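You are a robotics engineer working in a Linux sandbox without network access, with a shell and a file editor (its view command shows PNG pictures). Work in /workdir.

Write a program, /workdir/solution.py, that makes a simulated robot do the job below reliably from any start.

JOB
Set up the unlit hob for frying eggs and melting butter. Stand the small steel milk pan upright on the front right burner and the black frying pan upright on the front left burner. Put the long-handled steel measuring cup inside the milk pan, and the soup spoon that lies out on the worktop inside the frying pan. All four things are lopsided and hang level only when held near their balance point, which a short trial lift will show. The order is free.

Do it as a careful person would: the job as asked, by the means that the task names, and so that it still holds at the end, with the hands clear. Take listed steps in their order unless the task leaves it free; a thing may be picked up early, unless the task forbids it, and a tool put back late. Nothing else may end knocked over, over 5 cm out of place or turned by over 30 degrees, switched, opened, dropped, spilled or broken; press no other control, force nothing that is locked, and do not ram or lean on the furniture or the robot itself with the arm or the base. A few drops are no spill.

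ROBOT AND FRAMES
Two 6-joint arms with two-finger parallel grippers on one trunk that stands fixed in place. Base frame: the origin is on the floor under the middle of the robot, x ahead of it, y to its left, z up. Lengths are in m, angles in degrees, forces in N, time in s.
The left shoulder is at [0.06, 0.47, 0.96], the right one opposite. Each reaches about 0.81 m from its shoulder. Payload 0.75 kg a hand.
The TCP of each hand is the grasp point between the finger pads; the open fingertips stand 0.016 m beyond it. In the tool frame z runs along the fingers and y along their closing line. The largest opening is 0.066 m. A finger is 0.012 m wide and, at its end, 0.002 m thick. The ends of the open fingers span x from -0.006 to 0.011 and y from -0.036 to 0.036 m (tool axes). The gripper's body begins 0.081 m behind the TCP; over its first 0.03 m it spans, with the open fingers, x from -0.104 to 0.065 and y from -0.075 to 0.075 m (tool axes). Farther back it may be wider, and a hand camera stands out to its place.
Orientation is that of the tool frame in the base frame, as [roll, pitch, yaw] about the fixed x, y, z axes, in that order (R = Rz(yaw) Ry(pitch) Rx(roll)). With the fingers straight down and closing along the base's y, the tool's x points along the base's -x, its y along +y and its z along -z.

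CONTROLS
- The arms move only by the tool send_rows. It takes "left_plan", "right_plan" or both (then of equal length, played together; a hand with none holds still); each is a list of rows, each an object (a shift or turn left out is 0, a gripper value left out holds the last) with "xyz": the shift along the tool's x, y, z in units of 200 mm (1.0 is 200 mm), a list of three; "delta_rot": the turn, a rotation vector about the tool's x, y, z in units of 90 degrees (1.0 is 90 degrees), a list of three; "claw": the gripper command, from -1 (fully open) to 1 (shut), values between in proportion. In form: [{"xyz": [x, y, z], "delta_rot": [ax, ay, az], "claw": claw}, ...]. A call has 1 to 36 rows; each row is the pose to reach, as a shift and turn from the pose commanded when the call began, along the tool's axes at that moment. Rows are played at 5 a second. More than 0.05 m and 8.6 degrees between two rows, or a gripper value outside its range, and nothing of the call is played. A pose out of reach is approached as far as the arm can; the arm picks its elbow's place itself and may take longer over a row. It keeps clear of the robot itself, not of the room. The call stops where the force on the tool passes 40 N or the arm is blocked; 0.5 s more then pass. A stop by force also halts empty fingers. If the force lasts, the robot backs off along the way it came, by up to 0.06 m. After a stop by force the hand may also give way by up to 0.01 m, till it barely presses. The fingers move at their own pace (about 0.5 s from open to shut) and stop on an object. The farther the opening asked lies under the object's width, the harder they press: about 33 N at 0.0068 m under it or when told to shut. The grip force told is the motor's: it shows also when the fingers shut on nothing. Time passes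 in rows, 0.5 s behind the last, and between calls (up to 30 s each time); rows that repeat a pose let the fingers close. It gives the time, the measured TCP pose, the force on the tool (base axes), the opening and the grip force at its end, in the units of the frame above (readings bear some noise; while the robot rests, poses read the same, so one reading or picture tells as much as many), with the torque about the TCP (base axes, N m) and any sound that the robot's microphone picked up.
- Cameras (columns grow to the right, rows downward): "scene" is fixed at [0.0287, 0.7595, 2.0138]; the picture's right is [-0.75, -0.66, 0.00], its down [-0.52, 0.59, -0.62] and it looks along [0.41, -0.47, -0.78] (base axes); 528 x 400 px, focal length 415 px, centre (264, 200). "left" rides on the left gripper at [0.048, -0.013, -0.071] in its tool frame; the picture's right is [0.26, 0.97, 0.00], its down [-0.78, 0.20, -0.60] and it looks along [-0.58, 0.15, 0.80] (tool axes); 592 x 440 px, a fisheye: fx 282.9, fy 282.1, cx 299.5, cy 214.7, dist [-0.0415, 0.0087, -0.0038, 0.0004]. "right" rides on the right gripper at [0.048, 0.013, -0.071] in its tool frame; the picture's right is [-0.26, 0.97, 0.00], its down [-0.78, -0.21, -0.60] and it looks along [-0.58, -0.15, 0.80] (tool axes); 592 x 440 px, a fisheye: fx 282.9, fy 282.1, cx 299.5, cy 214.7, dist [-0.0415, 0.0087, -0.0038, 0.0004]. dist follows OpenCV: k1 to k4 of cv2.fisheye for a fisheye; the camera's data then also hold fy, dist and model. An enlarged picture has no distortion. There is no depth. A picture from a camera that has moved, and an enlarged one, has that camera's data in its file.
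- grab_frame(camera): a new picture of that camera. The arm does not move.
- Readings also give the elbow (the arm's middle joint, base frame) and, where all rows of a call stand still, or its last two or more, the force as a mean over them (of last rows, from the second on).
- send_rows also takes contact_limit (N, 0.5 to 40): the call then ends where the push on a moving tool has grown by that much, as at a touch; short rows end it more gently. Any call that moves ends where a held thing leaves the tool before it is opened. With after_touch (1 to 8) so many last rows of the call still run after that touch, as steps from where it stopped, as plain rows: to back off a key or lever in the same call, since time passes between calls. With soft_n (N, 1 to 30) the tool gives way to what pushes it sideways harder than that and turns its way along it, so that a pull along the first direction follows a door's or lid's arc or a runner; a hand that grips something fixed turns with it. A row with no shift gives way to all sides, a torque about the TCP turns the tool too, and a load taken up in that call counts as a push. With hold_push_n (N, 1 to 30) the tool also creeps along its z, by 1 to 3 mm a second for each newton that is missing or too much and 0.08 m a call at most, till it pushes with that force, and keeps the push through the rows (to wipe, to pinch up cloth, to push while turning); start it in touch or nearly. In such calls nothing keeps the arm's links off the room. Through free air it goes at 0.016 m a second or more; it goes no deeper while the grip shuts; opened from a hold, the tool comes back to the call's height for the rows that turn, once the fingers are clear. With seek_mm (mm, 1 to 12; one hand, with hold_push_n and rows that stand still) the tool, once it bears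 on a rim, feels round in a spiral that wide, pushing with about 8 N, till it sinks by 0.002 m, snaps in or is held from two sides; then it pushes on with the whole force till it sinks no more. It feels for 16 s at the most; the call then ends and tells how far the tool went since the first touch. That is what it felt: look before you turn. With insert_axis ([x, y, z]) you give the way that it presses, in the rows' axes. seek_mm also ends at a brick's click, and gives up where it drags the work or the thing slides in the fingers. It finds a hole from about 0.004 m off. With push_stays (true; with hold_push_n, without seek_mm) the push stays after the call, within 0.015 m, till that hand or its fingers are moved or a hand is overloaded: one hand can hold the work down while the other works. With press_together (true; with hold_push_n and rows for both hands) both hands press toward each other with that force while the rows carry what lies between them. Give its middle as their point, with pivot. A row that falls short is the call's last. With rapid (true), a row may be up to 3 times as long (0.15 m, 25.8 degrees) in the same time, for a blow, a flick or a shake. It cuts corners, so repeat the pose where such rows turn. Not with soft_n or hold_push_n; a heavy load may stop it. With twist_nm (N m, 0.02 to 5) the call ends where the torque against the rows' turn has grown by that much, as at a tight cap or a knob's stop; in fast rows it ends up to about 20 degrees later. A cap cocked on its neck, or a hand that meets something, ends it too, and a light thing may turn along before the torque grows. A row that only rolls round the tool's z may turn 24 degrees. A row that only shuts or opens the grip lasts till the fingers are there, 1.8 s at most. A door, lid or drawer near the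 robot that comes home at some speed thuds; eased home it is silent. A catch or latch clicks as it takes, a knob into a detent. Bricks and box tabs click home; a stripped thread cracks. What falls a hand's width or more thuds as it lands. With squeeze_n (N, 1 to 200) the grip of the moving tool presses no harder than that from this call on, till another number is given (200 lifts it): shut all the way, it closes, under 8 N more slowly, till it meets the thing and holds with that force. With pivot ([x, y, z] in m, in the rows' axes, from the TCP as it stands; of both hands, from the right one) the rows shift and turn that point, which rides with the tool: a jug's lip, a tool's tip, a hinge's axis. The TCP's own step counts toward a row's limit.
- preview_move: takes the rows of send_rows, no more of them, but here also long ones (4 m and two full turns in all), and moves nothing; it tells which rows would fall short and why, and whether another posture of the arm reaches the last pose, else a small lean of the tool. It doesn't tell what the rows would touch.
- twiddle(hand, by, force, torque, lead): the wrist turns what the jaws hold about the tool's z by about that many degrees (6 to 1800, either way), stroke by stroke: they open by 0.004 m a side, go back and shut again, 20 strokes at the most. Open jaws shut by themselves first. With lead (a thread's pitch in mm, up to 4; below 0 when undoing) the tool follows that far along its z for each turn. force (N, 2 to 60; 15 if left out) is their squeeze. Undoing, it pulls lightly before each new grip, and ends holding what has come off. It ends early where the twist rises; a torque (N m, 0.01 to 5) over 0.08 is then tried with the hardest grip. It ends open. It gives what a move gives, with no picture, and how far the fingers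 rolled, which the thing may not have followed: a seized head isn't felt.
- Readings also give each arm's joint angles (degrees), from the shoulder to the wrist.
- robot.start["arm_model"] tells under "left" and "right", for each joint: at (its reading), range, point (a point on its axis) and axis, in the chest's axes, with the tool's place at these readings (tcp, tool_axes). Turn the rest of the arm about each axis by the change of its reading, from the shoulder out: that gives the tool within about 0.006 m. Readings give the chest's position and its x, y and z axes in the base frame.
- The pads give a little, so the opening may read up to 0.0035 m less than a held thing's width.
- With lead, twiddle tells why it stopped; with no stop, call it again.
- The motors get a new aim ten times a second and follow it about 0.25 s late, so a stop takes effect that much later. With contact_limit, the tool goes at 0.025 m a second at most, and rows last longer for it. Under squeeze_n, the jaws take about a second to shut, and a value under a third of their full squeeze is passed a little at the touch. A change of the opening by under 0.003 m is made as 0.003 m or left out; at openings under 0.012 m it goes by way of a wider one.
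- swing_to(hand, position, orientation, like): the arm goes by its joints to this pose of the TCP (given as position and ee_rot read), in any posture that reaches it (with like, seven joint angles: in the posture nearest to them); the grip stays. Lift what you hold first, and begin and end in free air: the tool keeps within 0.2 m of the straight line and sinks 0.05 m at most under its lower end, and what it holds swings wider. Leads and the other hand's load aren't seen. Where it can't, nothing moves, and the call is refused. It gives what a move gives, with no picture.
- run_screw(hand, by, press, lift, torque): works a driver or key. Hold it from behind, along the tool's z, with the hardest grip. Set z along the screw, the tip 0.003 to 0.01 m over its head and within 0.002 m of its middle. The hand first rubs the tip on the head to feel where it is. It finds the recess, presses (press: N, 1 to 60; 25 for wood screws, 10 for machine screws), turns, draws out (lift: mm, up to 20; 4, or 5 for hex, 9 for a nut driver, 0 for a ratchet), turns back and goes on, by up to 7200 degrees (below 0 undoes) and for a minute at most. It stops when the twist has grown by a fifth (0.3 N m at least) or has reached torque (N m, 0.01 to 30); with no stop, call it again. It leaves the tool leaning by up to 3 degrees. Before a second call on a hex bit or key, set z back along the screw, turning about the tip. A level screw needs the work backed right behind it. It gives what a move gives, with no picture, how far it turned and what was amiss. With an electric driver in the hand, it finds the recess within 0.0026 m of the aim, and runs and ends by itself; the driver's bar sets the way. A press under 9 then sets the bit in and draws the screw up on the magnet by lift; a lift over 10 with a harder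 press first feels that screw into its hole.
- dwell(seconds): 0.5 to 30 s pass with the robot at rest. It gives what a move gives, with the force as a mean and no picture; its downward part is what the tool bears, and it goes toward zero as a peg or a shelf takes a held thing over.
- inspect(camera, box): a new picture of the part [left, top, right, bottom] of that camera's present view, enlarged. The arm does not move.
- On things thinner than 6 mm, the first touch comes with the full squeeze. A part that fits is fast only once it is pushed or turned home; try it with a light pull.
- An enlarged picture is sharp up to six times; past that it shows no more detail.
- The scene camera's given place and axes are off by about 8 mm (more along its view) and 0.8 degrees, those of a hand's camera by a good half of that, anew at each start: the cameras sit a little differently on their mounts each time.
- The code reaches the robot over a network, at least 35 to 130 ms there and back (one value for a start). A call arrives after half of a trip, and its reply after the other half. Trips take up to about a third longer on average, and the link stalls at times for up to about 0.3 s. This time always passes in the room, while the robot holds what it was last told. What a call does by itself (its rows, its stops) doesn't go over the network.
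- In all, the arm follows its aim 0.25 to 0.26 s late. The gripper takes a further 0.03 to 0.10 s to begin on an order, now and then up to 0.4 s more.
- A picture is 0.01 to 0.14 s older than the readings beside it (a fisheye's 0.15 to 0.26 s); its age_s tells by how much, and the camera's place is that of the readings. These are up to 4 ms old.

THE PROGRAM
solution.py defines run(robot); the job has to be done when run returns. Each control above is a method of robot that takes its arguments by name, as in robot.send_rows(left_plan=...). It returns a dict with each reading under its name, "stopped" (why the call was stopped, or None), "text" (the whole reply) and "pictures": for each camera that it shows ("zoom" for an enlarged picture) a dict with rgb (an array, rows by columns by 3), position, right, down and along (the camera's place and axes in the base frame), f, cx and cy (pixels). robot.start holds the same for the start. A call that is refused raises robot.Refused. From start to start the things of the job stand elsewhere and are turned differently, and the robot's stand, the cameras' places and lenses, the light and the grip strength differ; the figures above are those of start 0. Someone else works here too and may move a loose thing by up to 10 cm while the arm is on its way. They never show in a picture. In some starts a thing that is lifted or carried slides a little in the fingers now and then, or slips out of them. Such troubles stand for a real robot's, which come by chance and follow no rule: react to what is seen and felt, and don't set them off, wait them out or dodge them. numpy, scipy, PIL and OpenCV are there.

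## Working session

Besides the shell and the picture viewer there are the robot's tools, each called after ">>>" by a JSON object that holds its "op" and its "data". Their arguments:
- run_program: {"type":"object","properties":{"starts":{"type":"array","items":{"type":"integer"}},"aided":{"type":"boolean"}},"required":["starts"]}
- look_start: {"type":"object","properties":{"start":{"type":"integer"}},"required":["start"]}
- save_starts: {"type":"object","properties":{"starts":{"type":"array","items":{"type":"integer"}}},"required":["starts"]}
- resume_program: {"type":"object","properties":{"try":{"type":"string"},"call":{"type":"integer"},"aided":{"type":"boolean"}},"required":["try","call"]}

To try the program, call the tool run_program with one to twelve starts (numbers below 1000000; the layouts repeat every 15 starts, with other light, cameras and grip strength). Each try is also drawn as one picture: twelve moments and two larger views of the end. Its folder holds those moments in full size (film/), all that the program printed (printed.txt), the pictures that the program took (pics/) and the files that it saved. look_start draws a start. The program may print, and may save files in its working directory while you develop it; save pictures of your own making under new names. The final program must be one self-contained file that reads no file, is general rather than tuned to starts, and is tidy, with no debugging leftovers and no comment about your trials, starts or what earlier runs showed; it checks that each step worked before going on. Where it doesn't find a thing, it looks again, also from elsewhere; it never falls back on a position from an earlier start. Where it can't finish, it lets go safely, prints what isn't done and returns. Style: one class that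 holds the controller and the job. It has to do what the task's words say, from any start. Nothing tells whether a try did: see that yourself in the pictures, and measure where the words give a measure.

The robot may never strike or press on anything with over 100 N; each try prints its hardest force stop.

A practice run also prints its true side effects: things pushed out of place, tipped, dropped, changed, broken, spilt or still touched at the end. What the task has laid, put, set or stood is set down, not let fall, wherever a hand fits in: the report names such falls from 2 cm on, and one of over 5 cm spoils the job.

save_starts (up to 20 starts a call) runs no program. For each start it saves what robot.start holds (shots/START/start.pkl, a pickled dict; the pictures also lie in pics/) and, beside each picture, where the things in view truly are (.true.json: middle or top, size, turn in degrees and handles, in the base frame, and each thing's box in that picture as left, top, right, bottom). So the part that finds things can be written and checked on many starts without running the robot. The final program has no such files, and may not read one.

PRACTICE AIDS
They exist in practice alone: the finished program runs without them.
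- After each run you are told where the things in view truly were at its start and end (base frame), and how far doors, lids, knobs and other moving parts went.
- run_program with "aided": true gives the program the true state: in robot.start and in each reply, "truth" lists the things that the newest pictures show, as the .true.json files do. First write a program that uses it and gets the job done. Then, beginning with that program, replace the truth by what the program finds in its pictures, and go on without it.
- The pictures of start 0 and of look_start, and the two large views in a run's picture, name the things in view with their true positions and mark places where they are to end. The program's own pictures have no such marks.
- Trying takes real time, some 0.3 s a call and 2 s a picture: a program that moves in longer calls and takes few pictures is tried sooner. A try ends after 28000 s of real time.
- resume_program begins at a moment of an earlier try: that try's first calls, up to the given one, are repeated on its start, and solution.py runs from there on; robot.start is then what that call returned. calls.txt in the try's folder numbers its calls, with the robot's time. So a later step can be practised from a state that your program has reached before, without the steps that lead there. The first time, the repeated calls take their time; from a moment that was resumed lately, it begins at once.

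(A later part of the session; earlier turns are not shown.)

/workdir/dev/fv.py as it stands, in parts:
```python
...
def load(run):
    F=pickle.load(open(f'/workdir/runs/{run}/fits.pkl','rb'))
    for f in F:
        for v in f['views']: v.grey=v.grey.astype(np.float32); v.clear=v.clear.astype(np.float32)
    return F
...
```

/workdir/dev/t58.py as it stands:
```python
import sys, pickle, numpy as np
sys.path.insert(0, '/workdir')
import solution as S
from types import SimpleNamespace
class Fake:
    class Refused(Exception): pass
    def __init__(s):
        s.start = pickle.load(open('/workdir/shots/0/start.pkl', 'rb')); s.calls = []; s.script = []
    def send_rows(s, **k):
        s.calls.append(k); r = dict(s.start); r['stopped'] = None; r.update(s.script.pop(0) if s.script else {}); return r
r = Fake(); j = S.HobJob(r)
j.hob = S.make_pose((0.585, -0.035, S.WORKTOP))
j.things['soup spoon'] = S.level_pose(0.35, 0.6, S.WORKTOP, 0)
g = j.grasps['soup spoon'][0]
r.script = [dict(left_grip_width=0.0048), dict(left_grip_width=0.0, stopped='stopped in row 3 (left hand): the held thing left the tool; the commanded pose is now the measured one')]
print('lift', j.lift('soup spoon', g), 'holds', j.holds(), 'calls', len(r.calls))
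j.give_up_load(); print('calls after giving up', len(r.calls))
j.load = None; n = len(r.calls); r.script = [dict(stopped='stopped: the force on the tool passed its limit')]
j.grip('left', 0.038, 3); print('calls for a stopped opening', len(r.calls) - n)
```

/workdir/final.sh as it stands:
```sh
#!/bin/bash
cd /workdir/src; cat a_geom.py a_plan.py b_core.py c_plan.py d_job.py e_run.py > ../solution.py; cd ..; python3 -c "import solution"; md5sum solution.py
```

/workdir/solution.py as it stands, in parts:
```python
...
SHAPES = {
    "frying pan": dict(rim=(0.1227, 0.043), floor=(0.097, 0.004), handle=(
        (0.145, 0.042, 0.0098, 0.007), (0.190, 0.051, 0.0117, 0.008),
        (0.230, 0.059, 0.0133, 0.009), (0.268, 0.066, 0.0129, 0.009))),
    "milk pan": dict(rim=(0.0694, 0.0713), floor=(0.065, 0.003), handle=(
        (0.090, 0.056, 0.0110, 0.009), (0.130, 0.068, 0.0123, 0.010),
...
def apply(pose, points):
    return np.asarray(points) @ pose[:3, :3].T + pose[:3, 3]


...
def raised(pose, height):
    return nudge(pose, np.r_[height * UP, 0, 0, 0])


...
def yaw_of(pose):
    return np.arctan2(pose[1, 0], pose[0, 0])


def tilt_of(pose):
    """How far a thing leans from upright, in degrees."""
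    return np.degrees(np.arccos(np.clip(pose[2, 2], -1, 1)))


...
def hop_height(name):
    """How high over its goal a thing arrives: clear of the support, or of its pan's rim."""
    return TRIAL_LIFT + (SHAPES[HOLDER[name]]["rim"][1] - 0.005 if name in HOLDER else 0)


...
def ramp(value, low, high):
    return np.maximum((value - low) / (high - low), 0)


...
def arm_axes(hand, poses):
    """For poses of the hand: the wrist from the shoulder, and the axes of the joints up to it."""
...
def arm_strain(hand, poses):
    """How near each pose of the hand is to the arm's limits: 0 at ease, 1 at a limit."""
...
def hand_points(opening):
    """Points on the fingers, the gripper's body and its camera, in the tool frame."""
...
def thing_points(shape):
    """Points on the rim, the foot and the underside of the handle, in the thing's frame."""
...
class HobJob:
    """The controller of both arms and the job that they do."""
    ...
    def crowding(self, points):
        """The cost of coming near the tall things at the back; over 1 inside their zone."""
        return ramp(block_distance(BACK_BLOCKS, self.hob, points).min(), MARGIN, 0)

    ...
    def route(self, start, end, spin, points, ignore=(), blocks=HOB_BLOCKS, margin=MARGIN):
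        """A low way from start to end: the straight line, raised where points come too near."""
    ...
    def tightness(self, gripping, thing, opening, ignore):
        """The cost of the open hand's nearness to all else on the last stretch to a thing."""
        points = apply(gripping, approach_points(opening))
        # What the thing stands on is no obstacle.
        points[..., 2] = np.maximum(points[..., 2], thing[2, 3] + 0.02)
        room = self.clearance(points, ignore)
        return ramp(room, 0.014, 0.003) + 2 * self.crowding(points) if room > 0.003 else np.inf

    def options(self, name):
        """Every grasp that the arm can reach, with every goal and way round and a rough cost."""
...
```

```bash
cd /workdir && cat > dev/t62.py <<'EOF'
import pickle, sys, numpy as np
sys.path.insert(0, '/workdir')
import solution as S
from types import SimpleNamespace
F = pickle.load(open('runs/046_start90/fits.pkl', 'rb'))
st = pickle.load(open('shots/0/start.pkl', 'rb'))
for name in ('milk pan', 'measuring cup'):
    f = [f for f in F if f['name'] == name and f['kind'] == 'track'][0]
    j = S.HobJob(SimpleNamespace(start=st)); j.hob = f['hob']; j.things = dict(f['things'])
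    start, hop, cargo = S.raised(j.things[name], 0.02), S.hop_height(name), j.cargo(name); out = []
    for o in sorted(j.options(name), key=lambda o: o.cost)[:150]:
        g, goal = o.grasp, o.goal
        c = o.cost + j.tightness(goal @ g.pose, goal, g.release, cargo)
        if c > 10: continue
        pts = np.r_[S.thing_points(S.SHAPES[name]), S.apply(g.pose, S.hand_points(g.width))]
        way = j.route(start, S.raised(goal, hop), o.spin, pts, cargo)
        eh = max(way[:, 2, 3].max() - goal[2, 3] - hop, 0)
        c += 5 * eh + 2 * S.ramp(eh, 0.05, 0.1) + 2 * j.crowding(np.array([S.apply(p, pts) for p in way]))
        out.append((round(float(c), 2), 'r %.3f az %.0f tilt %.0f lever %.3f goal yaw %.0f' % (np.hypot(*g.contact[:2]), np.degrees(np.arctan2(g.contact[1], g.contact[0])), 180 - S.tilt_of(g.pose), g.lever, np.degrees(S.yaw_of(goal))), 'dist %.3f strain %.2f' % (np.linalg.norm(S.arm_axes('right', way @ g.pose)[0], axis=-1).max(), S.arm_strain('right', way @ g.pose).max())))
    print(name); [print('  ', o) for o in sorted(out)[:7]]
EOF
python3 dev/t62.py
```

```text
milk pan
   (2.05, 'r 0.067 az 75 tilt 25 lever 0.067 goal yaw -180', 'dist 0.583 strain 0.82')
   (2.26, 'r 0.067 az 90 tilt 25 lever 0.076 goal yaw -180', 'dist 0.586 strain 0.86')
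   (2.52, 'r 0.067 az 45 tilt 25 lever 0.049 goal yaw 90', 'dist 0.588 strain 0.90')
   (2.63, 'r 0.067 az -135 tilt 25 lever 0.095 goal yaw -90', 'dist 0.588 strain 0.90')
   (3.0, 'r 0.067 az 150 tilt 25 lever 0.099 goal yaw 90', 'dist 0.588 strain 0.89')
   (5.0, 'r 0.067 az 180 tilt 25 lever 0.102 goal yaw 90', 'dist 0.589 strain 0.90')
   (5.19, 'r 0.067 az -150 tilt 25 lever 0.099 goal yaw -90', 'dist 0.601 strain 1.10')
measuring cup
   (2.57, 'r 0.100 az 0 tilt 35 lever 0.075 goal yaw -134', 'dist 0.584 strain 0.84')
```

```bash
cd /workdir && ./final.sh && cp solution.py old/solution_047.py && rm -rf old/src_047 && cp -r src old/src_047 && python3 dev/t58.py 2>&1 | tail -3
```

```text
f42fab3c6277a789e68d0b35ae7bcf58  solution.py
lift False holds False calls 2
calls after giving up 2
calls for a stopped opening 2
```

>>> {"op": "run_program", "data": {"starts": [97,98,99,100,101,102,103,104,105,106,107,108]}}

```text
start 97: the program ran to its end; ended at 263 s after 286 calls; force stops 0; side effects: none; picture: runs/047_start97/film.png
truly, at the start (base frame, m): milk pan middle [0.398, -0.477, 0.959], turned 178.0 degrees; front right burner top [0.585, -0.26, 0.957], turned -90.0 degrees; frying pan middle [0.55, 0.547, 0.948], turned 90.0 degrees; front left burner top [0.585, 0.19, 0.957], turned -90.0 degrees; measuring cup middle [0.471, -0.762, 0.936], turned -47.0 degrees; soup spoon middle [0.348, 0.62, 0.919], turned 85.0 degrees; front left burner knob middle [0.448, 0.097, 0.93], turned to 0.0 degrees (shut 0.0, open 180.0); back left burner knob middle [0.448, 0.031, 0.93], turned to 0.0 degrees (shut 0.0, open 180.0); back right burner knob middle [0.448, -0.101, 0.93], turned to 0.0 degrees (shut 0.0, open 180.0); front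 right burner knob middle [0.448, -0.167, 0.93], turned to 0.0 degrees (shut 0.0, open 180.0); middle burner knob middle [0.448, -0.035, 0.93], turned to 0.0 degrees (shut 0.0, open 180.0); oven temperature knob middle [0.316, -0.155, 0.812], turned to 0.0 degrees (shut 0.0, open 290.0); oven function knob middle [0.316, 0.035, 0.812], turned to -0.0 degrees (shut 0.0, open 180.0); front left burner cap middle [0.585, 0.19, 0.938], turned -90.0 degrees; front right burner cap middle [0.585, -0.26, 0.938], turned -90.0 degrees
truly, at the end (base frame, m): milk pan middle [0.507, -0.257, 1.006], turned 179.0 degrees; front right burner top [0.585, -0.26, 0.957], turned -90.0 degrees; frying pan middle [0.584, 0.267, 0.995], turned 90.0 degrees; front left burner top [0.585, 0.19, 0.957], turned -90.0 degrees; measuring cup middle [0.605, -0.255, 0.999], turned 11.0 degrees; soup spoon middle [0.585, 0.188, 0.971], turned -29.0 degrees
truly, parts that move: front left burner knob turns from 0 (shut) to 180 (open) degrees: 0 at the start, 0 to 0 on the way, 0 at the end; back left burner knob turns from 0 (shut) to 180 (open) degrees: 0 at the start, 0 to 0 on the way, 0 at the end; back right burner knob turns from 0 (shut) to 180 (open) degrees: 0 at the start, 0 to 0 on the way, 0 at the end; front right burner knob turns from 0 (shut) to 180 (open) degrees: 0 at the start, 0 to 0 on the way, 0 at the end; middle burner knob turns from 0 (shut) to 180 (open) degrees: 0 at the start, 0 to 0 on the way, 0 at the end; oven temperature knob turns from 0 (shut) to 290 (open) degrees: 0 at the start, 0 to 0 on the way, 0 at the end; oven function knob turns from 0 (shut) to 180 (open) degrees: -0 at the start, -0 to -0 on the way, -0 at the end; built-in fridge door turns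 from 0 (shut) to 90 (open) degrees: 0 at the start, 0 to 0 on the way, 0 at the end

start 98: the program ran to its end; ended at 256 s after 280 calls; force stops 0; side effects: none; picture: runs/047_start98/film.png
truly, at the start (base frame, m): milk pan middle [0.389, -0.55, 0.959], turned -177.0 degrees; front right burner top [0.535, -0.31, 0.957], turned -90.0 degrees; frying pan middle [0.436, 0.404, 0.948], turned 175.0 degrees; front left burner top [0.535, 0.14, 0.957], turned -90.0 degrees; measuring cup middle [0.367, -0.718, 0.936], turned -166.0 degrees; soup spoon middle [0.37, 0.6, 0.919], turned 0.0 degrees; front right burner knob middle [0.398, -0.217, 0.93], turned to 0.0 degrees (shut 0.0, open 180.0); back right burner knob middle [0.398, -0.151, 0.93], turned to 0.0 degrees (shut 0.0, open 180.0); front left burner knob middle [0.398, 0.047, 0.93], turned to 0.0 degrees (shut 0.0, open 180.0); middle burner knob middle [0.398, -0.085, 0.93], turned to 0.0 degrees (shut 0.0, open 180.0); back left burner knob middle [0.398, -0.019, 0.93], turned to 0.0 degrees (shut 0.0, open 180.0); oven temperature knob middle [0.266, -0.205, 0.812], turned to -0.0 degrees (shut 0.0, open 290.0); front left burner cap middle [0.535, 0.14, 0.938], turned -90.0 degrees; front right burner cap middle [0.535, -0.31, 0.938], turned -90.0 degrees; oven function knob middle [0.266, -0.015, 0.812], turned to -0.0 degrees (shut 0.0, open 180.0); right pan support middle [0.64, -0.308, 0.938], turned -90.0 degrees
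truly, at the end (base frame, m): milk pan middle [0.456, -0.307, 1.006], turned -179.0 degrees; frying pan middle [0.459, 0.139, 0.995], turned 180.0 degrees; front left burner top [0.535, 0.14, 0.957], turned -90.0 degrees; measuring cup middle [0.507, -0.335, 1.0], turned -134.0 degrees; soup spoon middle [0.538, 0.138, 0.971], turned -15.0 degrees
truly, parts that move: front right burner knob turns from 0 (shut) to 180 (open) degrees: 0 at the start, 0 to 0 on the way, 0 at the end; back right burner knob turns from 0 (shut) to 180 (open) degrees: 0 at the start, 0 to 0 on the way, 0 at the end; front left burner knob turns from 0 (shut) to 180 (open) degrees: 0 at the start, 0 to 0 on the way, 0 at the end; middle burner knob turns from 0 (shut) to 180 (open) degrees: 0 at the start, 0 to 0 on the way, 0 at the end; back left burner knob turns from 0 (shut) to 180 (open) degrees: 0 at the start, 0 to 0 on the way, 0 at the end; oven temperature knob turns from 0 (shut) to 290 (open) degrees: -0 at the start, -0 to -0 on the way, -0 at the end; oven function knob turns from 0 (shut) to 180 (open) degrees: -0 at the start, -0 to -0 on the way, -0 at the end; built-in fridge door turns from 0 (shut) to 90 (open) degrees: 0 at the start, 0 to 0 on the way, 0 at the end

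start 99: the program ran to its end; ended at 282 s after 280 calls; force stops 0; side effects: none; picture: runs/047_start99/film.png
truly, at the start (base frame, m): milk pan middle [0.309, -0.407, 0.959], turned 95.0 degrees; front right burner top [0.535, -0.26, 0.957], turned -90.0 degrees; frying pan middle [0.5, 0.547, 0.948], turned 90.0 degrees; front left burner top [0.535, 0.19, 0.957], turned -90.0 degrees; measuring cup middle [0.328, -0.816, 0.936], turned -110.0 degrees; soup spoon middle [0.298, 0.609, 0.919], turned -79.0 degrees; front right burner knob middle [0.398, -0.167, 0.93], turned to 0.0 degrees (shut 0.0, open 180.0); front left burner knob middle [0.398, 0.097, 0.93], turned to 0.0 degrees (shut 0.0, open 180.0); back right burner knob middle [0.398, -0.101, 0.93], turned to 0.0 degrees (shut 0.0, open 180.0); back left burner knob middle [0.398, 0.031, 0.93], turned to 0.0 degrees (shut 0.0, open 180.0); middle burner knob middle [0.398, -0.035, 0.93], turned to 0.0 degrees (shut 0.0, open 180.0); front right burner cap middle [0.535, -0.26, 0.938], turned -90.0 degrees; oven temperature knob middle [0.266, -0.155, 0.812], turned to 0.0 degrees (shut 0.0, open 290.0); oven function knob middle [0.266, 0.035, 0.812], turned to -0.0 degrees (shut 0.0, open 180.0); front left burner cap middle [0.535, 0.19, 0.938], turned -90.0 degrees; right pan support middle [0.64, -0.258, 0.938], turned -90.0 degrees
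truly, at the end (base frame, m): milk pan middle [0.463, -0.253, 1.006], turned 169.0 degrees; frying pan middle [0.535, 0.268, 0.995], turned 88.0 degrees; front left burner top [0.535, 0.19, 0.957], turned -90.0 degrees; measuring cup middle [0.508, -0.288, 1.0], turned -143.0 degrees; soup spoon middle [0.533, 0.191, 0.971], turned -47.0 degrees
truly, parts that move: front right burner knob turns from 0 (shut) to 180 (open) degrees: 0 at the start, 0 to 0 on the way, 0 at the end; front left burner knob turns from 0 (shut) to 180 (open) degrees: 0 at the start, 0 to 0 on the way, 0 at the end; back right burner knob turns from 0 (shut) to 180 (open) degrees: 0 at the start, 0 to 0 on the way, 0 at the end; back left burner knob turns from 0 (shut) to 180 (open) degrees: 0 at the start, 0 to 0 on the way, 0 at the end; middle burner knob turns from 0 (shut) to 180 (open) degrees: 0 at the start, 0 to 0 on the way, 0 at the end; oven temperature knob turns from 0 (shut) to 290 (open) degrees: 0 at the start, 0 to 0 on the way, 0 at the end; oven function knob turns from 0 (shut) to 180 (open) degrees: -0 at the start, -0 to -0 on the way, -0 at the end; built-in fridge door turns from 0 (shut) to 90 (open) degrees: 0 at the start, 0 to 0 on the way, 0 at the end

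start 100: the program ran to its end; ended at 290 s after 308 calls; force stops 0; side effects: none; picture: runs/047_start100/film.png
truly, at the start (base frame, m): milk pan middle [0.473, -0.425, 0.959], turned 90.0 degrees; front right burner top [0.585, -0.26, 0.957], turned -90.0 degrees; frying pan middle [0.55, 0.547, 0.948], turned 90.0 degrees; front left burner top [0.585, 0.19, 0.957], turned -90.0 degrees; measuring cup middle [0.488, -0.706, 0.936], turned 108.0 degrees; soup spoon middle [0.356, 0.671, 0.919], turned 103.0 degrees; front left burner knob middle [0.448, 0.097, 0.93], turned to 0.0 degrees (shut 0.0, open 180.0); back left burner knob middle [0.448, 0.031, 0.93], turned to 0.0 degrees (shut 0.0, open 180.0); back right burner knob middle [0.448, -0.101, 0.93], turned to 0.0 degrees (shut 0.0, open 180.0); front right burner knob middle [0.448, -0.167, 0.93], turned to 0.0 degrees (shut 0.0, open 180.0); middle burner knob middle [0.448, -0.035, 0.93], turned to 0.0 degrees (shut 0.0, open 180.0); oven function knob middle [0.316, 0.035, 0.812], turned to 0.0 degrees (shut 0.0, open 180.0); oven temperature knob middle [0.316, -0.155, 0.812], turned to -0.0 degrees (shut 0.0, open 290.0); front left burner cap middle [0.585, 0.19, 0.938], turned -90.0 degrees; front right burner cap middle [0.585, -0.26, 0.938], turned -90.0 degrees
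truly, at the end (base frame, m): milk pan middle [0.591, -0.185, 1.006], turned 89.0 degrees; front right burner top [0.585, -0.26, 0.957], turned -90.0 degrees; frying pan middle [0.586, 0.267, 0.995], turned 88.0 degrees; front left burner top [0.585, 0.19, 0.957], turned -90.0 degrees; measuring cup middle [0.55, -0.261, 1.0], turned -180.0 degrees; soup spoon middle [0.583, 0.19, 0.971], turned -32.0 degrees
truly, parts that move: front left burner knob turns from 0 (shut) to 180 (open) degrees: 0 at the start, 0 to 0 on the way, 0 at the end; back left burner knob turns from 0 (shut) to 180 (open) degrees: 0 at the start, 0 to 0 on the way, 0 at the end; back right burner knob turns from 0 (shut) to 180 (open) degrees: 0 at the start, 0 to 0 on the way, 0 at the end; front right burner knob turns from 0 (shut) to 180 (open) degrees: 0 at the start, 0 to 0 on the way, 0 at the end; middle burner knob turns from 0 (shut) to 180 (open) degrees: 0 at the start, 0 to 0 on the way, 0 at the end; oven function knob turns from 0 (shut) to 180 (open) degrees: 0 at the start, 0 to 0 on the way, 0 at the end; oven temperature knob turns from 0 (shut) to 290 (open) degrees: -0 at the start, -0 to -0 on the way, -0 at the end; built-in fridge door turns from 0 (shut) to 90 (open) degrees: 0 at the start, 0 to 0 on the way, 0 at the end

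start 101: the program ran to its end; ended at 313 s after 324 calls; force stops 0; side effects: none; picture: runs/047_start101/film.png
truly, at the start (base frame, m): milk pan middle [0.416, -0.51, 0.959], turned 174.0 degrees; front right burner top [0.585, -0.26, 0.957], turned -90.0 degrees; frying pan middle [0.55, 0.547, 0.948], turned 90.0 degrees; front left burner top [0.585, 0.19, 0.957], turned -90.0 degrees; measuring cup middle [0.368, -0.732, 0.936], turned 156.0 degrees; soup spoon middle [0.341, 0.562, 0.919], turned -77.0 degrees; front right burner knob middle [0.448, -0.167, 0.93], turned to 0.0 degrees (shut 0.0, open 180.0); front left burner knob middle [0.448, 0.097, 0.93], turned to 0.0 degrees (shut 0.0, open 180.0); back left burner knob middle [0.448, 0.031, 0.93], turned to 0.0 degrees (shut 0.0, open 180.0); back right burner knob middle [0.448, -0.101, 0.93], turned to 0.0 degrees (shut 0.0, open 180.0); middle burner knob middle [0.448, -0.035, 0.93], turned to 0.0 degrees (shut 0.0, open 180.0); oven function knob middle [0.316, 0.035, 0.812], turned to 0.0 degrees (shut 0.0, open 180.0); oven temperature knob middle [0.316, -0.155, 0.812], turned to 0.0 degrees (shut 0.0, open 290.0); front right burner cap middle [0.585, -0.26, 0.938], turned -90.0 degrees; front left burner cap middle [0.585, 0.19, 0.938], turned -90.0 degrees; right pan support middle [0.69, -0.258, 0.938], turned -90.0 degrees
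truly, at the end (base frame, m): milk pan middle [0.509, -0.254, 1.006], turned 180.0 degrees; front right burner top [0.585, -0.26, 0.957], turned -90.0 degrees; frying pan middle [0.586, 0.265, 0.995], turned 89.0 degrees; front left burner top [0.585, 0.19, 0.957], turned -90.0 degrees; measuring cup middle [0.56, -0.285, 1.0], turned -135.0 degrees; soup spoon middle [0.575, 0.19, 0.971], turned -30.0 degrees
truly, parts that move: front right burner knob turns from 0 (shut) to 180 (open) degrees: 0 at the start, 0 to 0 on the way, 0 at the end; front left burner knob turns from 0 (shut) to 180 (open) degrees: 0 at the start, 0 to 0 on the way, 0 at the end; back left burner knob turns from 0 (shut) to 180 (open) degrees: 0 at the start, 0 to 0 on the way, 0 at the end; back right burner knob turns from 0 (shut) to 180 (open) degrees: 0 at the start, 0 to 0 on the way, 0 at the end; middle burner knob turns from 0 (shut) to 180 (open) degrees: 0 at the start, 0 to 0 on the way, 0 at the end; oven function knob turns from 0 (shut) to 180 (open) degrees: 0 at the start, 0 to 0 on the way, 0 at the end; oven temperature knob turns from 0 (shut) to 290 (open) degrees: 0 at the start, 0 to 0 on the way, 0 at the end; kettle switch turns from 0 (shut) to 14 (open) degrees: -0 at the start, -0 to -0 on the way, -0 at the end

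start 102: the program ran to its end; ended at 311 s after 312 calls; force stops 0; side effects: none; picture: runs/047_start102/film.png
truly, at the start (base frame, m): milk pan middle [0.394, -0.491, 0.959], turned -169.0 degrees; front right burner top [0.585, -0.26, 0.957], turned -90.0 degrees; frying pan middle [0.55, 0.547, 0.948], turned 90.0 degrees; front left burner top [0.585, 0.19, 0.957], turned -90.0 degrees; measuring cup middle [0.49, -0.702, 0.936], turned -100.0 degrees; soup spoon middle [0.378, 0.681, 0.919], turned -90.0 degrees; back right burner knob middle [0.448, -0.101, 0.93], turned to 0.0 degrees (shut 0.0, open 180.0); front left burner knob middle [0.448, 0.097, 0.93], turned to 0.0 degrees (shut 0.0, open 180.0); front right burner knob middle [0.448, -0.167, 0.93], turned to 0.0 degrees (shut 0.0, open 180.0); middle burner knob middle [0.448, -0.035, 0.93], turned to 0.0 degrees (shut 0.0, open 180.0); back left burner knob middle [0.448, 0.031, 0.93], turned to 0.0 degrees (shut 0.0, open 180.0); oven temperature knob middle [0.316, -0.155, 0.812], turned to -0.0 degrees (shut 0.0, open 290.0); oven function knob middle [0.316, 0.035, 0.812], turned to 0.0 degrees (shut 0.0, open 180.0); front left burner cap middle [0.585, 0.19, 0.938], turned -90.0 degrees; front right burner cap middle [0.585, -0.26, 0.938], turned -90.0 degrees
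truly, at the end (base frame, m): milk pan middle [0.505, -0.259, 1.006], turned 178.0 degrees; front right burner top [0.585, -0.26, 0.957], turned -90.0 degrees; frying pan middle [0.584, 0.263, 0.995], turned 89.0 degrees; front left burner top [0.585, 0.19, 0.957], turned -90.0 degrees; measuring cup middle [0.602, -0.255, 0.999], turned 14.0 degrees; soup spoon middle [0.583, 0.185, 0.971], turned 149.0 degrees
truly, parts that move: back right burner knob turns from 0 (shut) to 180 (open) degrees: 0 at the start, 0 to 0 on the way, 0 at the end; front left burner knob turns from 0 (shut) to 180 (open) degrees: 0 at the start, 0 to 0 on the way, 0 at the end; front right burner knob turns from 0 (shut) to 180 (open) degrees: 0 at the start, 0 to 0 on the way, 0 at the end; middle burner knob turns from 0 (shut) to 180 (open) degrees: 0 at the start, 0 to 0 on the way, 0 at the end; back left burner knob turns from 0 (shut) to 180 (open) degrees: 0 at the start, 0 to 0 on the way, 0 at the end; oven temperature knob turns from 0 (shut) to 290 (open) degrees: -0 at the start, -0 to -0 on the way, -0 at the end; oven function knob turns from 0 (shut) to 180 (open) degrees: 0 at the start, 0 to 0 on the way, 0 at the end; kettle switch turns from 0 (shut) to 14 (open) degrees: 0 at the start, 0 to 0 on the way, 0 at the end

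start 103: the program ran to its end; ended at 278 s after 287 calls; force stops 0; side effects: none; picture: runs/047_start103/film.png
truly, at the start (base frame, m): milk pan middle [0.423, -0.475, 0.959], turned 90.0 degrees; front right burner top [0.535, -0.31, 0.957], turned -90.0 degrees; frying pan middle [0.5, 0.497, 0.948], turned 90.0 degrees; front left burner top [0.535, 0.14, 0.957], turned -90.0 degrees; measuring cup middle [0.342, -0.72, 0.936], turned -1.0 degrees; soup spoon middle [0.316, 0.601, 0.919], turned -74.0 degrees; front right burner knob middle [0.398, -0.217, 0.93], turned to 0.0 degrees (shut 0.0, open 180.0); back right burner knob middle [0.398, -0.151, 0.93], turned to 0.0 degrees (shut 0.0, open 180.0); front left burner knob middle [0.398, 0.047, 0.93], turned to 0.0 degrees (shut 0.0, open 180.0); middle burner knob middle [0.398, -0.085, 0.93], turned to 0.0 degrees (shut 0.0, open 180.0); back left burner knob middle [0.398, -0.019, 0.93], turned to 0.0 degrees (shut 0.0, open 180.0); oven temperature knob middle [0.266, -0.205, 0.812], turned to -0.0 degrees (shut 0.0, open 290.0); front left burner cap middle [0.535, 0.14, 0.938], turned -90.0 degrees; front right burner cap middle [0.535, -0.31, 0.938], turned -90.0 degrees; oven function knob middle [0.266, -0.015, 0.812], turned to 0.0 degrees (shut 0.0, open 180.0); left pan support middle [0.64, 0.138, 0.938], turned -90.0 degrees
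truly, at the end (base frame, m): milk pan middle [0.46, -0.305, 1.006], turned 179.0 degrees; front right burner top [0.535, -0.31, 0.957], turned -90.0 degrees; frying pan middle [0.535, 0.214, 0.995], turned 88.0 degrees; front left burner top [0.535, 0.14, 0.957], turned -90.0 degrees; measuring cup middle [0.565, -0.309, 0.999], turned -16.0 degrees; soup spoon middle [0.534, 0.133, 0.971], turned -32.0 degrees
truly, parts that move: front right burner knob turns from 0 (shut) to 180 (open) degrees: 0 at the start, 0 to 0 on the way, 0 at the end; back right burner knob turns from 0 (shut) to 180 (open) degrees: 0 at the start, 0 to 0 on the way, 0 at the end; front left burner knob turns from 0 (shut) to 180 (open) degrees: 0 at the start, 0 to 0 on the way, 0 at the end; middle burner knob turns from 0 (shut) to 180 (open) degrees: 0 at the start, 0 to 0 on the way, 0 at the end; back left burner knob turns from 0 (shut) to 180 (open) degrees: 0 at the start, 0 to 0 on the way, 0 at the end; oven temperature knob turns from 0 (shut) to 290 (open) degrees: -0 at the start, -0 to -0 on the way, -0 at the end; oven function knob turns from 0 (shut) to 180 (open) degrees: 0 at the start, 0 to 0 on the way, 0 at the end; kettle switch turns from 0 (shut) to 14 (open) degrees: -0 at the start, -0 to -0 on the way, -0 at the end

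start 104: the program ran to its end; ended at 289 s after 292 calls; force stops 0; side effects: none; picture: runs/047_start104/film.png
truly, at the start (base frame, m): milk pan middle [0.423, -0.375, 0.959], turned 90.0 degrees; front right burner top [0.535, -0.21, 0.957], turned -90.0 degrees; frying pan middle [0.5, 0.597, 0.948], turned 90.0 degrees; front left burner top [0.535, 0.24, 0.957], turned -90.0 degrees; measuring cup middle [0.41, -0.609, 0.936], turned 27.0 degrees; soup spoon middle [0.37, 0.7, 0.919], turned 0.0 degrees; front left burner knob middle [0.398, 0.147, 0.93], turned to 0.0 degrees (shut 0.0, open 180.0); front right burner knob middle [0.398, -0.117, 0.93], turned to 0.0 degrees (shut 0.0, open 180.0); back right burner knob middle [0.398, -0.051, 0.93], turned to 0.0 degrees (shut 0.0, open 180.0); back left burner knob middle [0.398, 0.081, 0.93], turned to 0.0 degrees (shut 0.0, open 180.0); middle burner knob middle [0.398, 0.015, 0.93], turned to 0.0 degrees (shut 0.0, open 180.0); front left burner cap middle [0.535, 0.24, 0.938], turned -90.0 degrees; oven temperature knob middle [0.266, -0.105, 0.812], turned to -0.0 degrees (shut 0.0, open 290.0); oven function knob middle [0.266, 0.085, 0.812], turned to 0.0 degrees (shut 0.0, open 180.0); front right burner cap middle [0.535, -0.21, 0.938], turned -90.0 degrees; left pan support middle [0.64, 0.238, 0.938], turned -90.0 degrees
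truly, at the end (base frame, m): milk pan middle [0.535, -0.136, 1.006], turned 88.0 degrees; front right burner top [0.535, -0.21, 0.957], turned -90.0 degrees; frying pan middle [0.536, 0.316, 0.995], turned 89.0 degrees; front left burner top [0.535, 0.24, 0.957], turned -90.0 degrees; measuring cup middle [0.552, -0.2, 0.999], turned 30.0 degrees; soup spoon middle [0.534, 0.239, 0.971], turned -17.0 degrees
truly, parts that move: front left burner knob turns from 0 (shut) to 180 (open) degrees: 0 at the start, 0 to 0 on the way, 0 at the end; front right burner knob turns from 0 (shut) to 180 (open) degrees: 0 at the start, 0 to 0 on the way, 0 at the end; back right burner knob turns from 0 (shut) to 180 (open) degrees: 0 at the start, 0 to 0 on the way, 0 at the end; back left burner knob turns from 0 (shut) to 180 (open) degrees: 0 at the start, 0 to 0 on the way, 0 at the end; middle burner knob turns from 0 (shut) to 180 (open) degrees: 0 at the start, 0 to 0 on the way, 0 at the end; oven temperature knob turns from 0 (shut) to 290 (open) degrees: -0 at the start, -0 to -0 on the way, -0 at the end; oven function knob turns from 0 (shut) to 180 (open) degrees: 0 at the start, 0 to 0 on the way, 0 at the end; built-in fridge door turns from 0 (shut) to 90 (open) degrees: 0 at the start, 0 to 0 on the way, 0 at the end

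start 105: the program ran to its end; ended at 283 s after 298 calls; force stops 0; side effects: none; picture: runs/047_start105/film.png
truly, at the start (base frame, m): milk pan middle [0.443, -0.463, 0.959], turned -172.0 degrees; front right burner top [0.635, -0.21, 0.957], turned -90.0 degrees; frying pan middle [0.584, 0.501, 0.948], turned 178.0 degrees; front left burner top [0.635, 0.24, 0.957], turned -90.0 degrees; measuring cup middle [0.433, -0.644, 0.936], turned 177.0 degrees; soup spoon middle [0.598, 0.754, 0.919], turned -107.0 degrees; back left burner knob middle [0.498, 0.081, 0.93], turned to 0.0 degrees (shut 0.0, open 180.0); front left burner knob middle [0.498, 0.147, 0.93], turned to 0.0 degrees (shut 0.0, open 180.0); front right burner knob middle [0.498, -0.117, 0.93], turned to 0.0 degrees (shut 0.0, open 180.0); back right burner knob middle [0.498, -0.051, 0.93], turned to 0.0 degrees (shut 0.0, open 180.0); middle burner knob middle [0.498, 0.015, 0.93], turned to 0.0 degrees (shut 0.0, open 180.0); oven function knob middle [0.366, 0.085, 0.812], turned to -0.0 degrees (shut 0.0, open 180.0); oven temperature knob middle [0.366, -0.105, 0.812], turned to -0.0 degrees (shut 0.0, open 290.0); front right burner cap middle [0.635, -0.21, 0.938], turned -90.0 degrees; front left burner cap middle [0.635, 0.24, 0.938], turned -90.0 degrees
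truly, at the end (base frame, m): milk pan middle [0.56, -0.205, 1.006], turned 179.0 degrees; front right burner top [0.635, -0.21, 0.957], turned -90.0 degrees; frying pan middle [0.557, 0.242, 0.995], turned 178.0 degrees; front left burner top [0.635, 0.24, 0.957], turned -90.0 degrees; measuring cup middle [0.608, -0.236, 1.0], turned -137.0 degrees; soup spoon middle [0.632, 0.244, 0.971], turned 149.0 degrees
truly, parts that move: back left burner knob turns from 0 (shut) to 180 (open) degrees: 0 at the start, 0 to 0 on the way, 0 at the end; front left burner knob turns from 0 (shut) to 180 (open) degrees: 0 at the start, 0 to 0 on the way, 0 at the end; front right burner knob turns from 0 (shut) to 180 (open) degrees: 0 at the start, 0 to 0 on the way, 0 at the end; back right burner knob turns from 0 (shut) to 180 (open) degrees: 0 at the start, 0 to 0 on the way, 0 at the end; middle burner knob turns from 0 (shut) to 180 (open) degrees: 0 at the start, 0 to 0 on the way, 0 at the end; oven function knob turns from 0 (shut) to 180 (open) degrees: -0 at the start, -0 to -0 on the way, -0 at the end; oven temperature knob turns from 0 (shut) to 290 (open) degrees: -0 at the start, -0 to -0 on the way, -0 at the end; kettle switch turns from 0 (shut) to 14 (open) degrees: 0 at the start, 0 to 0 on the way, 0 at the end

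start 106: the program ran to its end; ended at 335 s after 334 calls; force stops 0; side effects: none; picture: runs/047_start106/film.png
truly, at the start (base frame, m): milk pan middle [0.474, -0.535, 0.959], turned 152.0 degrees; front right burner top [0.587, -0.31, 0.957], turned -90.0 degrees; frying pan middle [0.55, 0.497, 0.948], turned 90.0 degrees; front left burner top [0.585, 0.14, 0.957], turned -90.0 degrees; measuring cup middle [0.399, -0.783, 0.936], turned 104.0 degrees; soup spoon middle [0.42, 0.6, 0.919], turned 0.0 degrees; front right burner knob middle [0.448, -0.217, 0.93], turned to 0.0 degrees (shut 0.0, open 180.0); back right burner knob middle [0.448, -0.151, 0.93], turned to 0.0 degrees (shut 0.0, open 180.0); front left burner knob middle [0.448, 0.047, 0.93], turned to 0.0 degrees (shut 0.0, open 180.0); back left burner knob middle [0.448, -0.019, 0.93], turned to 0.0 degrees (shut 0.0, open 180.0); oven temperature knob middle [0.316, -0.205, 0.812], turned to -0.0 degrees (shut 0.0, open 290.0); oven function knob middle [0.316, -0.015, 0.812], turned to -0.0 degrees (shut 0.0, open 180.0); front right burner cap middle [0.585, -0.31, 0.938], turned -90.0 degrees; front left burner cap middle [0.585, 0.14, 0.938], turned -90.0 degrees
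truly, at the end (base frame, m): milk pan middle [0.51, -0.305, 1.006], turned 180.0 degrees; front right burner top [0.587, -0.31, 0.957], turned -90.0 degrees; frying pan middle [0.583, 0.217, 0.995], turned 91.0 degrees; front left burner top [0.585, 0.14, 0.957], turned -90.0 degrees; measuring cup middle [0.557, -0.333, 1.0], turned -136.0 degrees; soup spoon middle [0.584, 0.134, 0.971], turned -32.0 degrees
truly, parts that move: front right burner knob turns from 0 (shut) to 180 (open) degrees: 0 at the start, 0 to 0 on the way, 0 at the end; back right burner knob turns from 0 (shut) to 180 (open) degrees: 0 at the start, 0 to 0 on the way, 0 at the end; front left burner knob turns from 0 (shut) to 180 (open) degrees: 0 at the start, 0 to 0 on the way, 0 at the end; back left burner knob turns from 0 (shut) to 180 (open) degrees: 0 at the start, 0 to 0 on the way, 0 at the end; oven temperature knob turns from 0 (shut) to 290 (open) degrees: -0 at the start, -0 to -0 on the way, -0 at the end; oven function knob turns from 0 (shut) to 180 (open) degrees: -0 at the start, -0 to -0 on the way, -0 at the end; middle burner knob turns from 0 (shut) to 180 (open) degrees: 0 at the start, 0 to 0 on the way, 0 at the end; built-in fridge door turns from 0 (shut) to 90 (open) degrees: 0 at the start, 0 to 0 on the way, 0 at the end

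start 107: the program ran to its end; ended at 273 s after 286 calls; force stops 0; side effects: none; picture: runs/047_start107/film.png
truly, at the start (base frame, m): milk pan middle [0.506, -0.51, 0.959], turned -5.0 degrees; front right burner top [0.585, -0.26, 0.957], turned -90.0 degrees; frying pan middle [0.55, 0.547, 0.948], turned 90.0 degrees; front left burner top [0.585, 0.19, 0.957], turned -90.0 degrees; measuring cup middle [0.468, -0.691, 0.936], turned -145.0 degrees; soup spoon middle [0.351, 0.702, 0.919], turned -72.0 degrees; front left burner knob middle [0.448, 0.097, 0.93], turned to 0.0 degrees (shut 0.0, open 180.0); back left burner knob middle [0.448, 0.031, 0.93], turned to 0.0 degrees (shut 0.0, open 180.0); back right burner knob middle [0.448, -0.101, 0.93], turned to 0.0 degrees (shut 0.0, open 180.0); oven function knob middle [0.316, 0.035, 0.812], turned to -0.0 degrees (shut 0.0, open 180.0); front left burner cap middle [0.585, 0.19, 0.938], turned -90.0 degrees; oven temperature knob middle [0.316, -0.155, 0.812], turned to -0.0 degrees (shut 0.0, open 290.0)
truly, at the end (base frame, m): milk pan middle [0.581, -0.335, 1.006], turned -91.0 degrees; front right burner top [0.585, -0.26, 0.957], turned -90.0 degrees; frying pan middle [0.585, 0.265, 0.995], turned 90.0 degrees; front left burner top [0.585, 0.19, 0.957], turned -90.0 degrees; measuring cup middle [0.554, -0.282, 1.0], turned -154.0 degrees; soup spoon middle [0.583, 0.186, 0.971], turned -32.0 degrees
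truly, parts that move: front left burner knob turns from 0 (shut) to 180 (open) degrees: 0 at the start, 0 to 0 on the way, 0 at the end; back left burner knob turns from 0 (shut) to 180 (open) degrees: 0 at the start, 0 to 0 on the way, 0 at the end; back right burner knob turns from 0 (shut) to 180 (open) degrees: 0 at the start, 0 to 0 on the way, 0 at the end; oven function knob turns from 0 (shut) to 180 (open) degrees: -0 at the start, -0 to -0 on the way, -0 at the end; oven temperature knob turns from 0 (shut) to 290 (open) degrees: -0 at the start, -0 to -0 on the way, -0 at the end; middle burner knob turns from 0 (shut) to 180 (open) degrees: 0 at the start, 0 to 0 on the way, 0 at the end; front right burner knob turns from 0 (shut) to 180 (open) degrees: 0 at the start, 0 to 0 on the way, 0 at the end; kettle switch turns from 0 (shut) to 14 (open) degrees: -0 at the start, -0 to -0 on the way, -0 at the end

start 108: the program ran to its end; ended at 273 s after 273 calls; force stops 0; side effects: none; picture: runs/047_start108/film.png
truly, at the start (base frame, m): milk pan middle [0.393, -0.528, 0.959], turned -176.0 degrees; front right burner top [0.585, -0.31, 0.957], turned -90.0 degrees; frying pan middle [0.55, 0.497, 0.948], turned 90.0 degrees; front left burner top [0.585, 0.14, 0.957], turned -90.0 degrees; measuring cup middle [0.48, -0.723, 0.936], turned 48.0 degrees; soup spoon middle [0.372, 0.644, 0.919], turned -90.0 degrees; front right burner knob middle [0.448, -0.217, 0.93], turned to 0.0 degrees (shut 0.0, open 180.0); back right burner knob middle [0.448, -0.151, 0.93], turned to 0.0 degrees (shut 0.0, open 180.0); front left burner knob middle [0.448, 0.047, 0.93], turned to 0.0 degrees (shut 0.0, open 180.0); middle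 burner knob middle [0.448, -0.085, 0.93], turned to 0.0 degrees (shut 0.0, open 180.0); back left burner knob middle [0.448, -0.019, 0.93], turned to 0.0 degrees (shut 0.0, open 180.0); oven temperature knob middle [0.316, -0.205, 0.812], turned to -0.0 degrees (shut 0.0, open 290.0); oven function knob middle [0.316, -0.015, 0.812], turned to -0.0 degrees (shut 0.0, open 180.0); front left burner cap middle [0.585, 0.14, 0.938], turned -90.0 degrees; front right burner cap middle [0.585, -0.31, 0.938], turned -90.0 degrees
truly, at the end (base frame, m): milk pan middle [0.506, -0.306, 1.006], turned 179.0 degrees; front right burner top [0.585, -0.31, 0.957], turned -90.0 degrees; frying pan middle [0.585, 0.213, 0.995], turned 89.0 degrees; front left burner top [0.585, 0.14, 0.957], turned -90.0 degrees; measuring cup middle [0.604, -0.304, 0.999], turned 15.0 degrees; soup spoon middle [0.585, 0.139, 0.971], turned -29.0 degrees
truly, parts that move: front right burner knob turns from 0 (shut) to 180 (open) degrees: 0 at the start, 0 to 0 on the way, 0 at the end; back right burner knob turns from 0 (shut) to 180 (open) degrees: 0 at the start, 0 to 0 on the way, 0 at the end; front left burner knob turns from 0 (shut) to 180 (open) degrees: 0 at the start, 0 to 0 on the way, 0 at the end; middle burner knob turns from 0 (shut) to 180 (open) degrees: 0 at the start, 0 to 0 on the way, 0 at the end; back left burner knob turns from 0 (shut) to 180 (open) degrees: 0 at the start, 0 to 0 on the way, 0 at the end; oven temperature knob turns from 0 (shut) to 290 (open) degrees: -0 at the start, -0 to -0 on the way, -0 at the end; oven function knob turns from 0 (shut) to 180 (open) degrees: -0 at the start, -0 to -0 on the way, -0 at the end; built-in fridge door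 turns from 0 (shut) to 90 (open) degrees: 0 at the start, 0 to 0 on the way, 0 at the end
```

```bash
cd /workdir && md5sum solution.py old/solution_047.py && ls runs | tail -15 && for f in runs/047_*/printed.txt; do echo "== $f"; cat $f; done
```

```text
f42fab3c6277a789e68d0b35ae7bcf58  solution.py
f42fab3c6277a789e68d0b35ae7bcf58  old/solution_047.py
044_start90
045_start90
046_start90
047_start100
047_start101
047_start102
047_start103
047_start104
047_start105
047_start106
047_start107
047_start108
047_start97
047_start98
047_start99
== runs/047_start100/printed.txt
== runs/047_start101/printed.txt
== runs/047_start102/printed.txt
== runs/047_start103/printed.txt
== runs/047_start104/printed.txt
== runs/047_start105/printed.txt
== runs/047_start106/printed.txt
== runs/047_start107/printed.txt
== runs/047_start108/printed.txt
== runs/047_start97/printed.txt
== runs/047_start98/printed.txt
== runs/047_start99/printed.txt
```

```bash
cd /workdir && cat dev/t55.py; echo ------; cat dev/t56.py; echo ------; cat dev/t59.py; echo -----; cat dev/t60.py
```

```text
import sys,glob,json,re
for d in sorted(glob.glob(f'/workdir/runs/{sys.argv[1]}_start*')):
    C=[l.split() for l in open(d+'/calls.txt') if l[0].isdigit()]
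    s=''.join({'send_rows':'r','grab_frame':'g','inspect':'i','swing_to':'s'}.get(c[3],'?') for c in C)
    # look_around: picture without a scene close-up, a move, a picture, a close-up
    print(d.split('/')[-1],[(C[m.start()][0],C[m.start()][1]) for m in re.finditer(r'rgr+gi',s)], 'surveys',len(re.findall(r'(sg){5}',s)))
------
import sys,glob,re,json,os
from PIL import Image, ImageDraw
run=sys.argv[1]; rows=[]
for d in sorted(glob.glob(f'/workdir/runs/{run}_start*')):
    C=[l.split() for l in open(d+'/calls.txt') if l[0].isdigit()]
    s=''.join({'send_rows':'r','grab_frame':'g','inspect':'i','swing_to':'s'}.get(c[3],'?') for c in C)
    G=[k for k,c in enumerate(s) if c=='g']
    P=sorted(p for p in glob.glob(d+'/pics/*.png') if not p.endswith('zoom.png') and not os.path.basename(p).startswith('000'))
    assert len(P)==len(G),(len(P),len(G))
    for m in re.finditer(r'rgr+gi',s):
        k=G.index(m.start()+1)
        rows.append((d.split('start')[-1],[(C[G[j]][1],P[j]) for j in (k-2,k-1,k)]))
W,H=266,198
im=Image.new('RGB',(W*6,H*((len(rows)+1)//2)))
for r,(s,ps) in enumerate(rows):
    for c,(t,p) in enumerate(ps):
        x,y=(r%2*3+c)*W,r//2*H
        im.paste(Image.open(p).resize((W,H)).point(lambda v:int(255*(v/255)**0.65)),(x,y)); ImageDraw.Draw(im).text((x+3,y+3),f'{s} t={t}',fill='yellow')
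im.save(f'/workdir/pics/regrips_{run}.png')
------
import numpy as np
R={85:((.585,-.26),(.585,.19),(.586,-.182,1.006,89),(.583,.266,.995,89),(.551,-.266,1.0,-165),(.578,.192,.971)),
86:((.585,-.26),(.585,.19),(.509,-.257,1.006,-179),(.583,.263,.995,90),(.558,-.288,1.0,-135),(.583,.186,.971)),
87:((.585,-.26),(.585,.19),(.502,-.254,1.006,176),(.595,.265,.995,83),(.599,-.253,.999,17),(.588,.189,.971)),
88:((.535,-.309),(.535,.14),(.461,-.304,1.006,173),(.54,.216,.995,87),(.566,-.31,.999,-8),(.536,.141,.971)),
89:((.535,-.21),(.535,.24),(.459,-.205,1.006,176),(.533,.317,.995,89),(.554,-.199,.999,30),(.533,.24,.971)),
90:((.635,-.21),(.635,.24),(.558,-.191,1.006,159),(.557,.242,.995,178),(.592,-.236,1.0,-157),(.632,.242,.971)),
91:((.587,-.31),(.585,.14),(.509,-.31,1.006,-179),(.586,.214,.995,87),(.559,-.339,1.0,-133),(.577,.14,.971)),
92:((.585,-.26),(.585,.19),(.583,-.336,1.006,-89),(.585,.266,.995,89),(.554,-.275,1.0,-146),(.582,.186,.971)),
93:((.585,-.31),(.585,.14),(.505,-.303,1.006,177),(.586,.215,.995,89),(.603,-.304,.999,13),(.582,.138,.971)),
94:((.535,-.26),(.535,.19),(.532,-.335,1.006,-90),(.542,.266,.995,84),(.498,-.268,1.0,-162),(.535,.191,.971)),
95:((.535,-.26),(.535,.19),(.531,-.337,1.006,-88),(.543,.265,.995,84),(.556,-.256,.999,17),(.532,.19,.971)),
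96:((.585,-.21),(.585,.24),(.51,-.209,1.006,-180),(.585,.316,.995,90),(.561,-.235,1.0,-135),(.583,.238,.971))}
def bowl(p,d): a=np.radians(p[3]); return np.array(p[:2])-d*np.array([np.cos(a),np.sin(a)])
for s,(rb,lb,m,f,c,sp) in R.items():
    M,F,C=bowl(m,.075),bowl(f,.0775),bowl(c,.04)
    print(s,'mm: milk off burner %.0f, frying off burner %.0f, cup off middle %.0f, spoon off middle %.0f'%tuple(1000*np.linalg.norm(v) for v in (M-rb,F-lb,C-M,np.array(sp[:2])-F)))
-----
import sys,glob,os,json
from PIL import Image, ImageDraw
d=f'/workdir/runs/{sys.argv[1]}'; t0,t1=float(sys.argv[2]),float(sys.argv[3]); cols=int(sys.argv[4]) if len(sys.argv)>4 else 7
C=[l.split() for l in open(d+'/calls.txt') if l[0].isdigit()]
G=[c for c in C if c[3]=='grab_frame']
P=sorted(p for p in glob.glob(d+'/pics/*.png') if not p.endswith('zoom.png') and not os.path.basename(p).startswith('000'))
assert len(P)==len(G),(len(P),len(G))
S=[(c,p) for c,p in zip(G,P) if t0<=float(c[1])<=t1]
W=1568//cols; H=W*440//592
im=Image.new('RGB',(W*cols,H*((len(S)+cols-1)//cols)))
for k,(c,p) in enumerate(S):
    x,y=k%cols*W,k//cols*H
    im.paste(Image.open(p).resize((W,H)).point(lambda v:int(255*(v/255)**0.65)),(x,y)); ImageDraw.Draw(im).text((x+3,y+3),f'#{c[0]} t={c[1]}',fill='yellow')
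im.save('/workdir/pics/strip.png'); print(len(S))
```

```bash
cd /workdir && python3 dev/t55.py 047; python3 dev/t56.py 047; ls runs/047_start100; for d in runs/047_start*; do echo $d $(tail -1 $d/calls.txt); done
```

```text
047_start100 [('206', '208.3'), ('221', '229.8')] surveys 2
047_start101 [('94', '92.4'), ('266', '248.1')] surveys 3
047_start102 [('89', '92.2'), ('106', '125.9')] surveys 2
047_start103 [('199', '213.9')] surveys 2
047_start104 [('51', '65.1')] surveys 2
047_start105 [('149', '160.8'), ('214', '219.7')] surveys 2
047_start106 [('103', '103.1'), ('193', '211.4')] surveys 2
047_start107 [('97', '97.1')] surveys 2
047_start108 [('90', '97.5')] surveys 2
047_start97 [('92', '88.8')] surveys 2
047_start98 [('149', '160.4')] surveys 2
047_start99 [('202', '220.1')] surveys 2
calls.txt
film
film.png
pics
printed.txt
solution.py
runs/047_start100 308 290.4 s inspect
runs/047_start101 324 313.0 s inspect
runs/047_start102 312 310.7 s inspect
runs/047_start103 287 277.8 s inspect
runs/047_start104 292 289.0 s inspect
runs/047_start105 298 283.1 s inspect
runs/047_start106 334 335.4 s inspect
runs/047_start107 286 273.3 s inspect
runs/047_start108 273 272.6 s inspect
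runs/047_start97 286 262.9 s inspect
runs/047_start98 280 255.9 s inspect
runs/047_start99 280 282.1 s inspect
```

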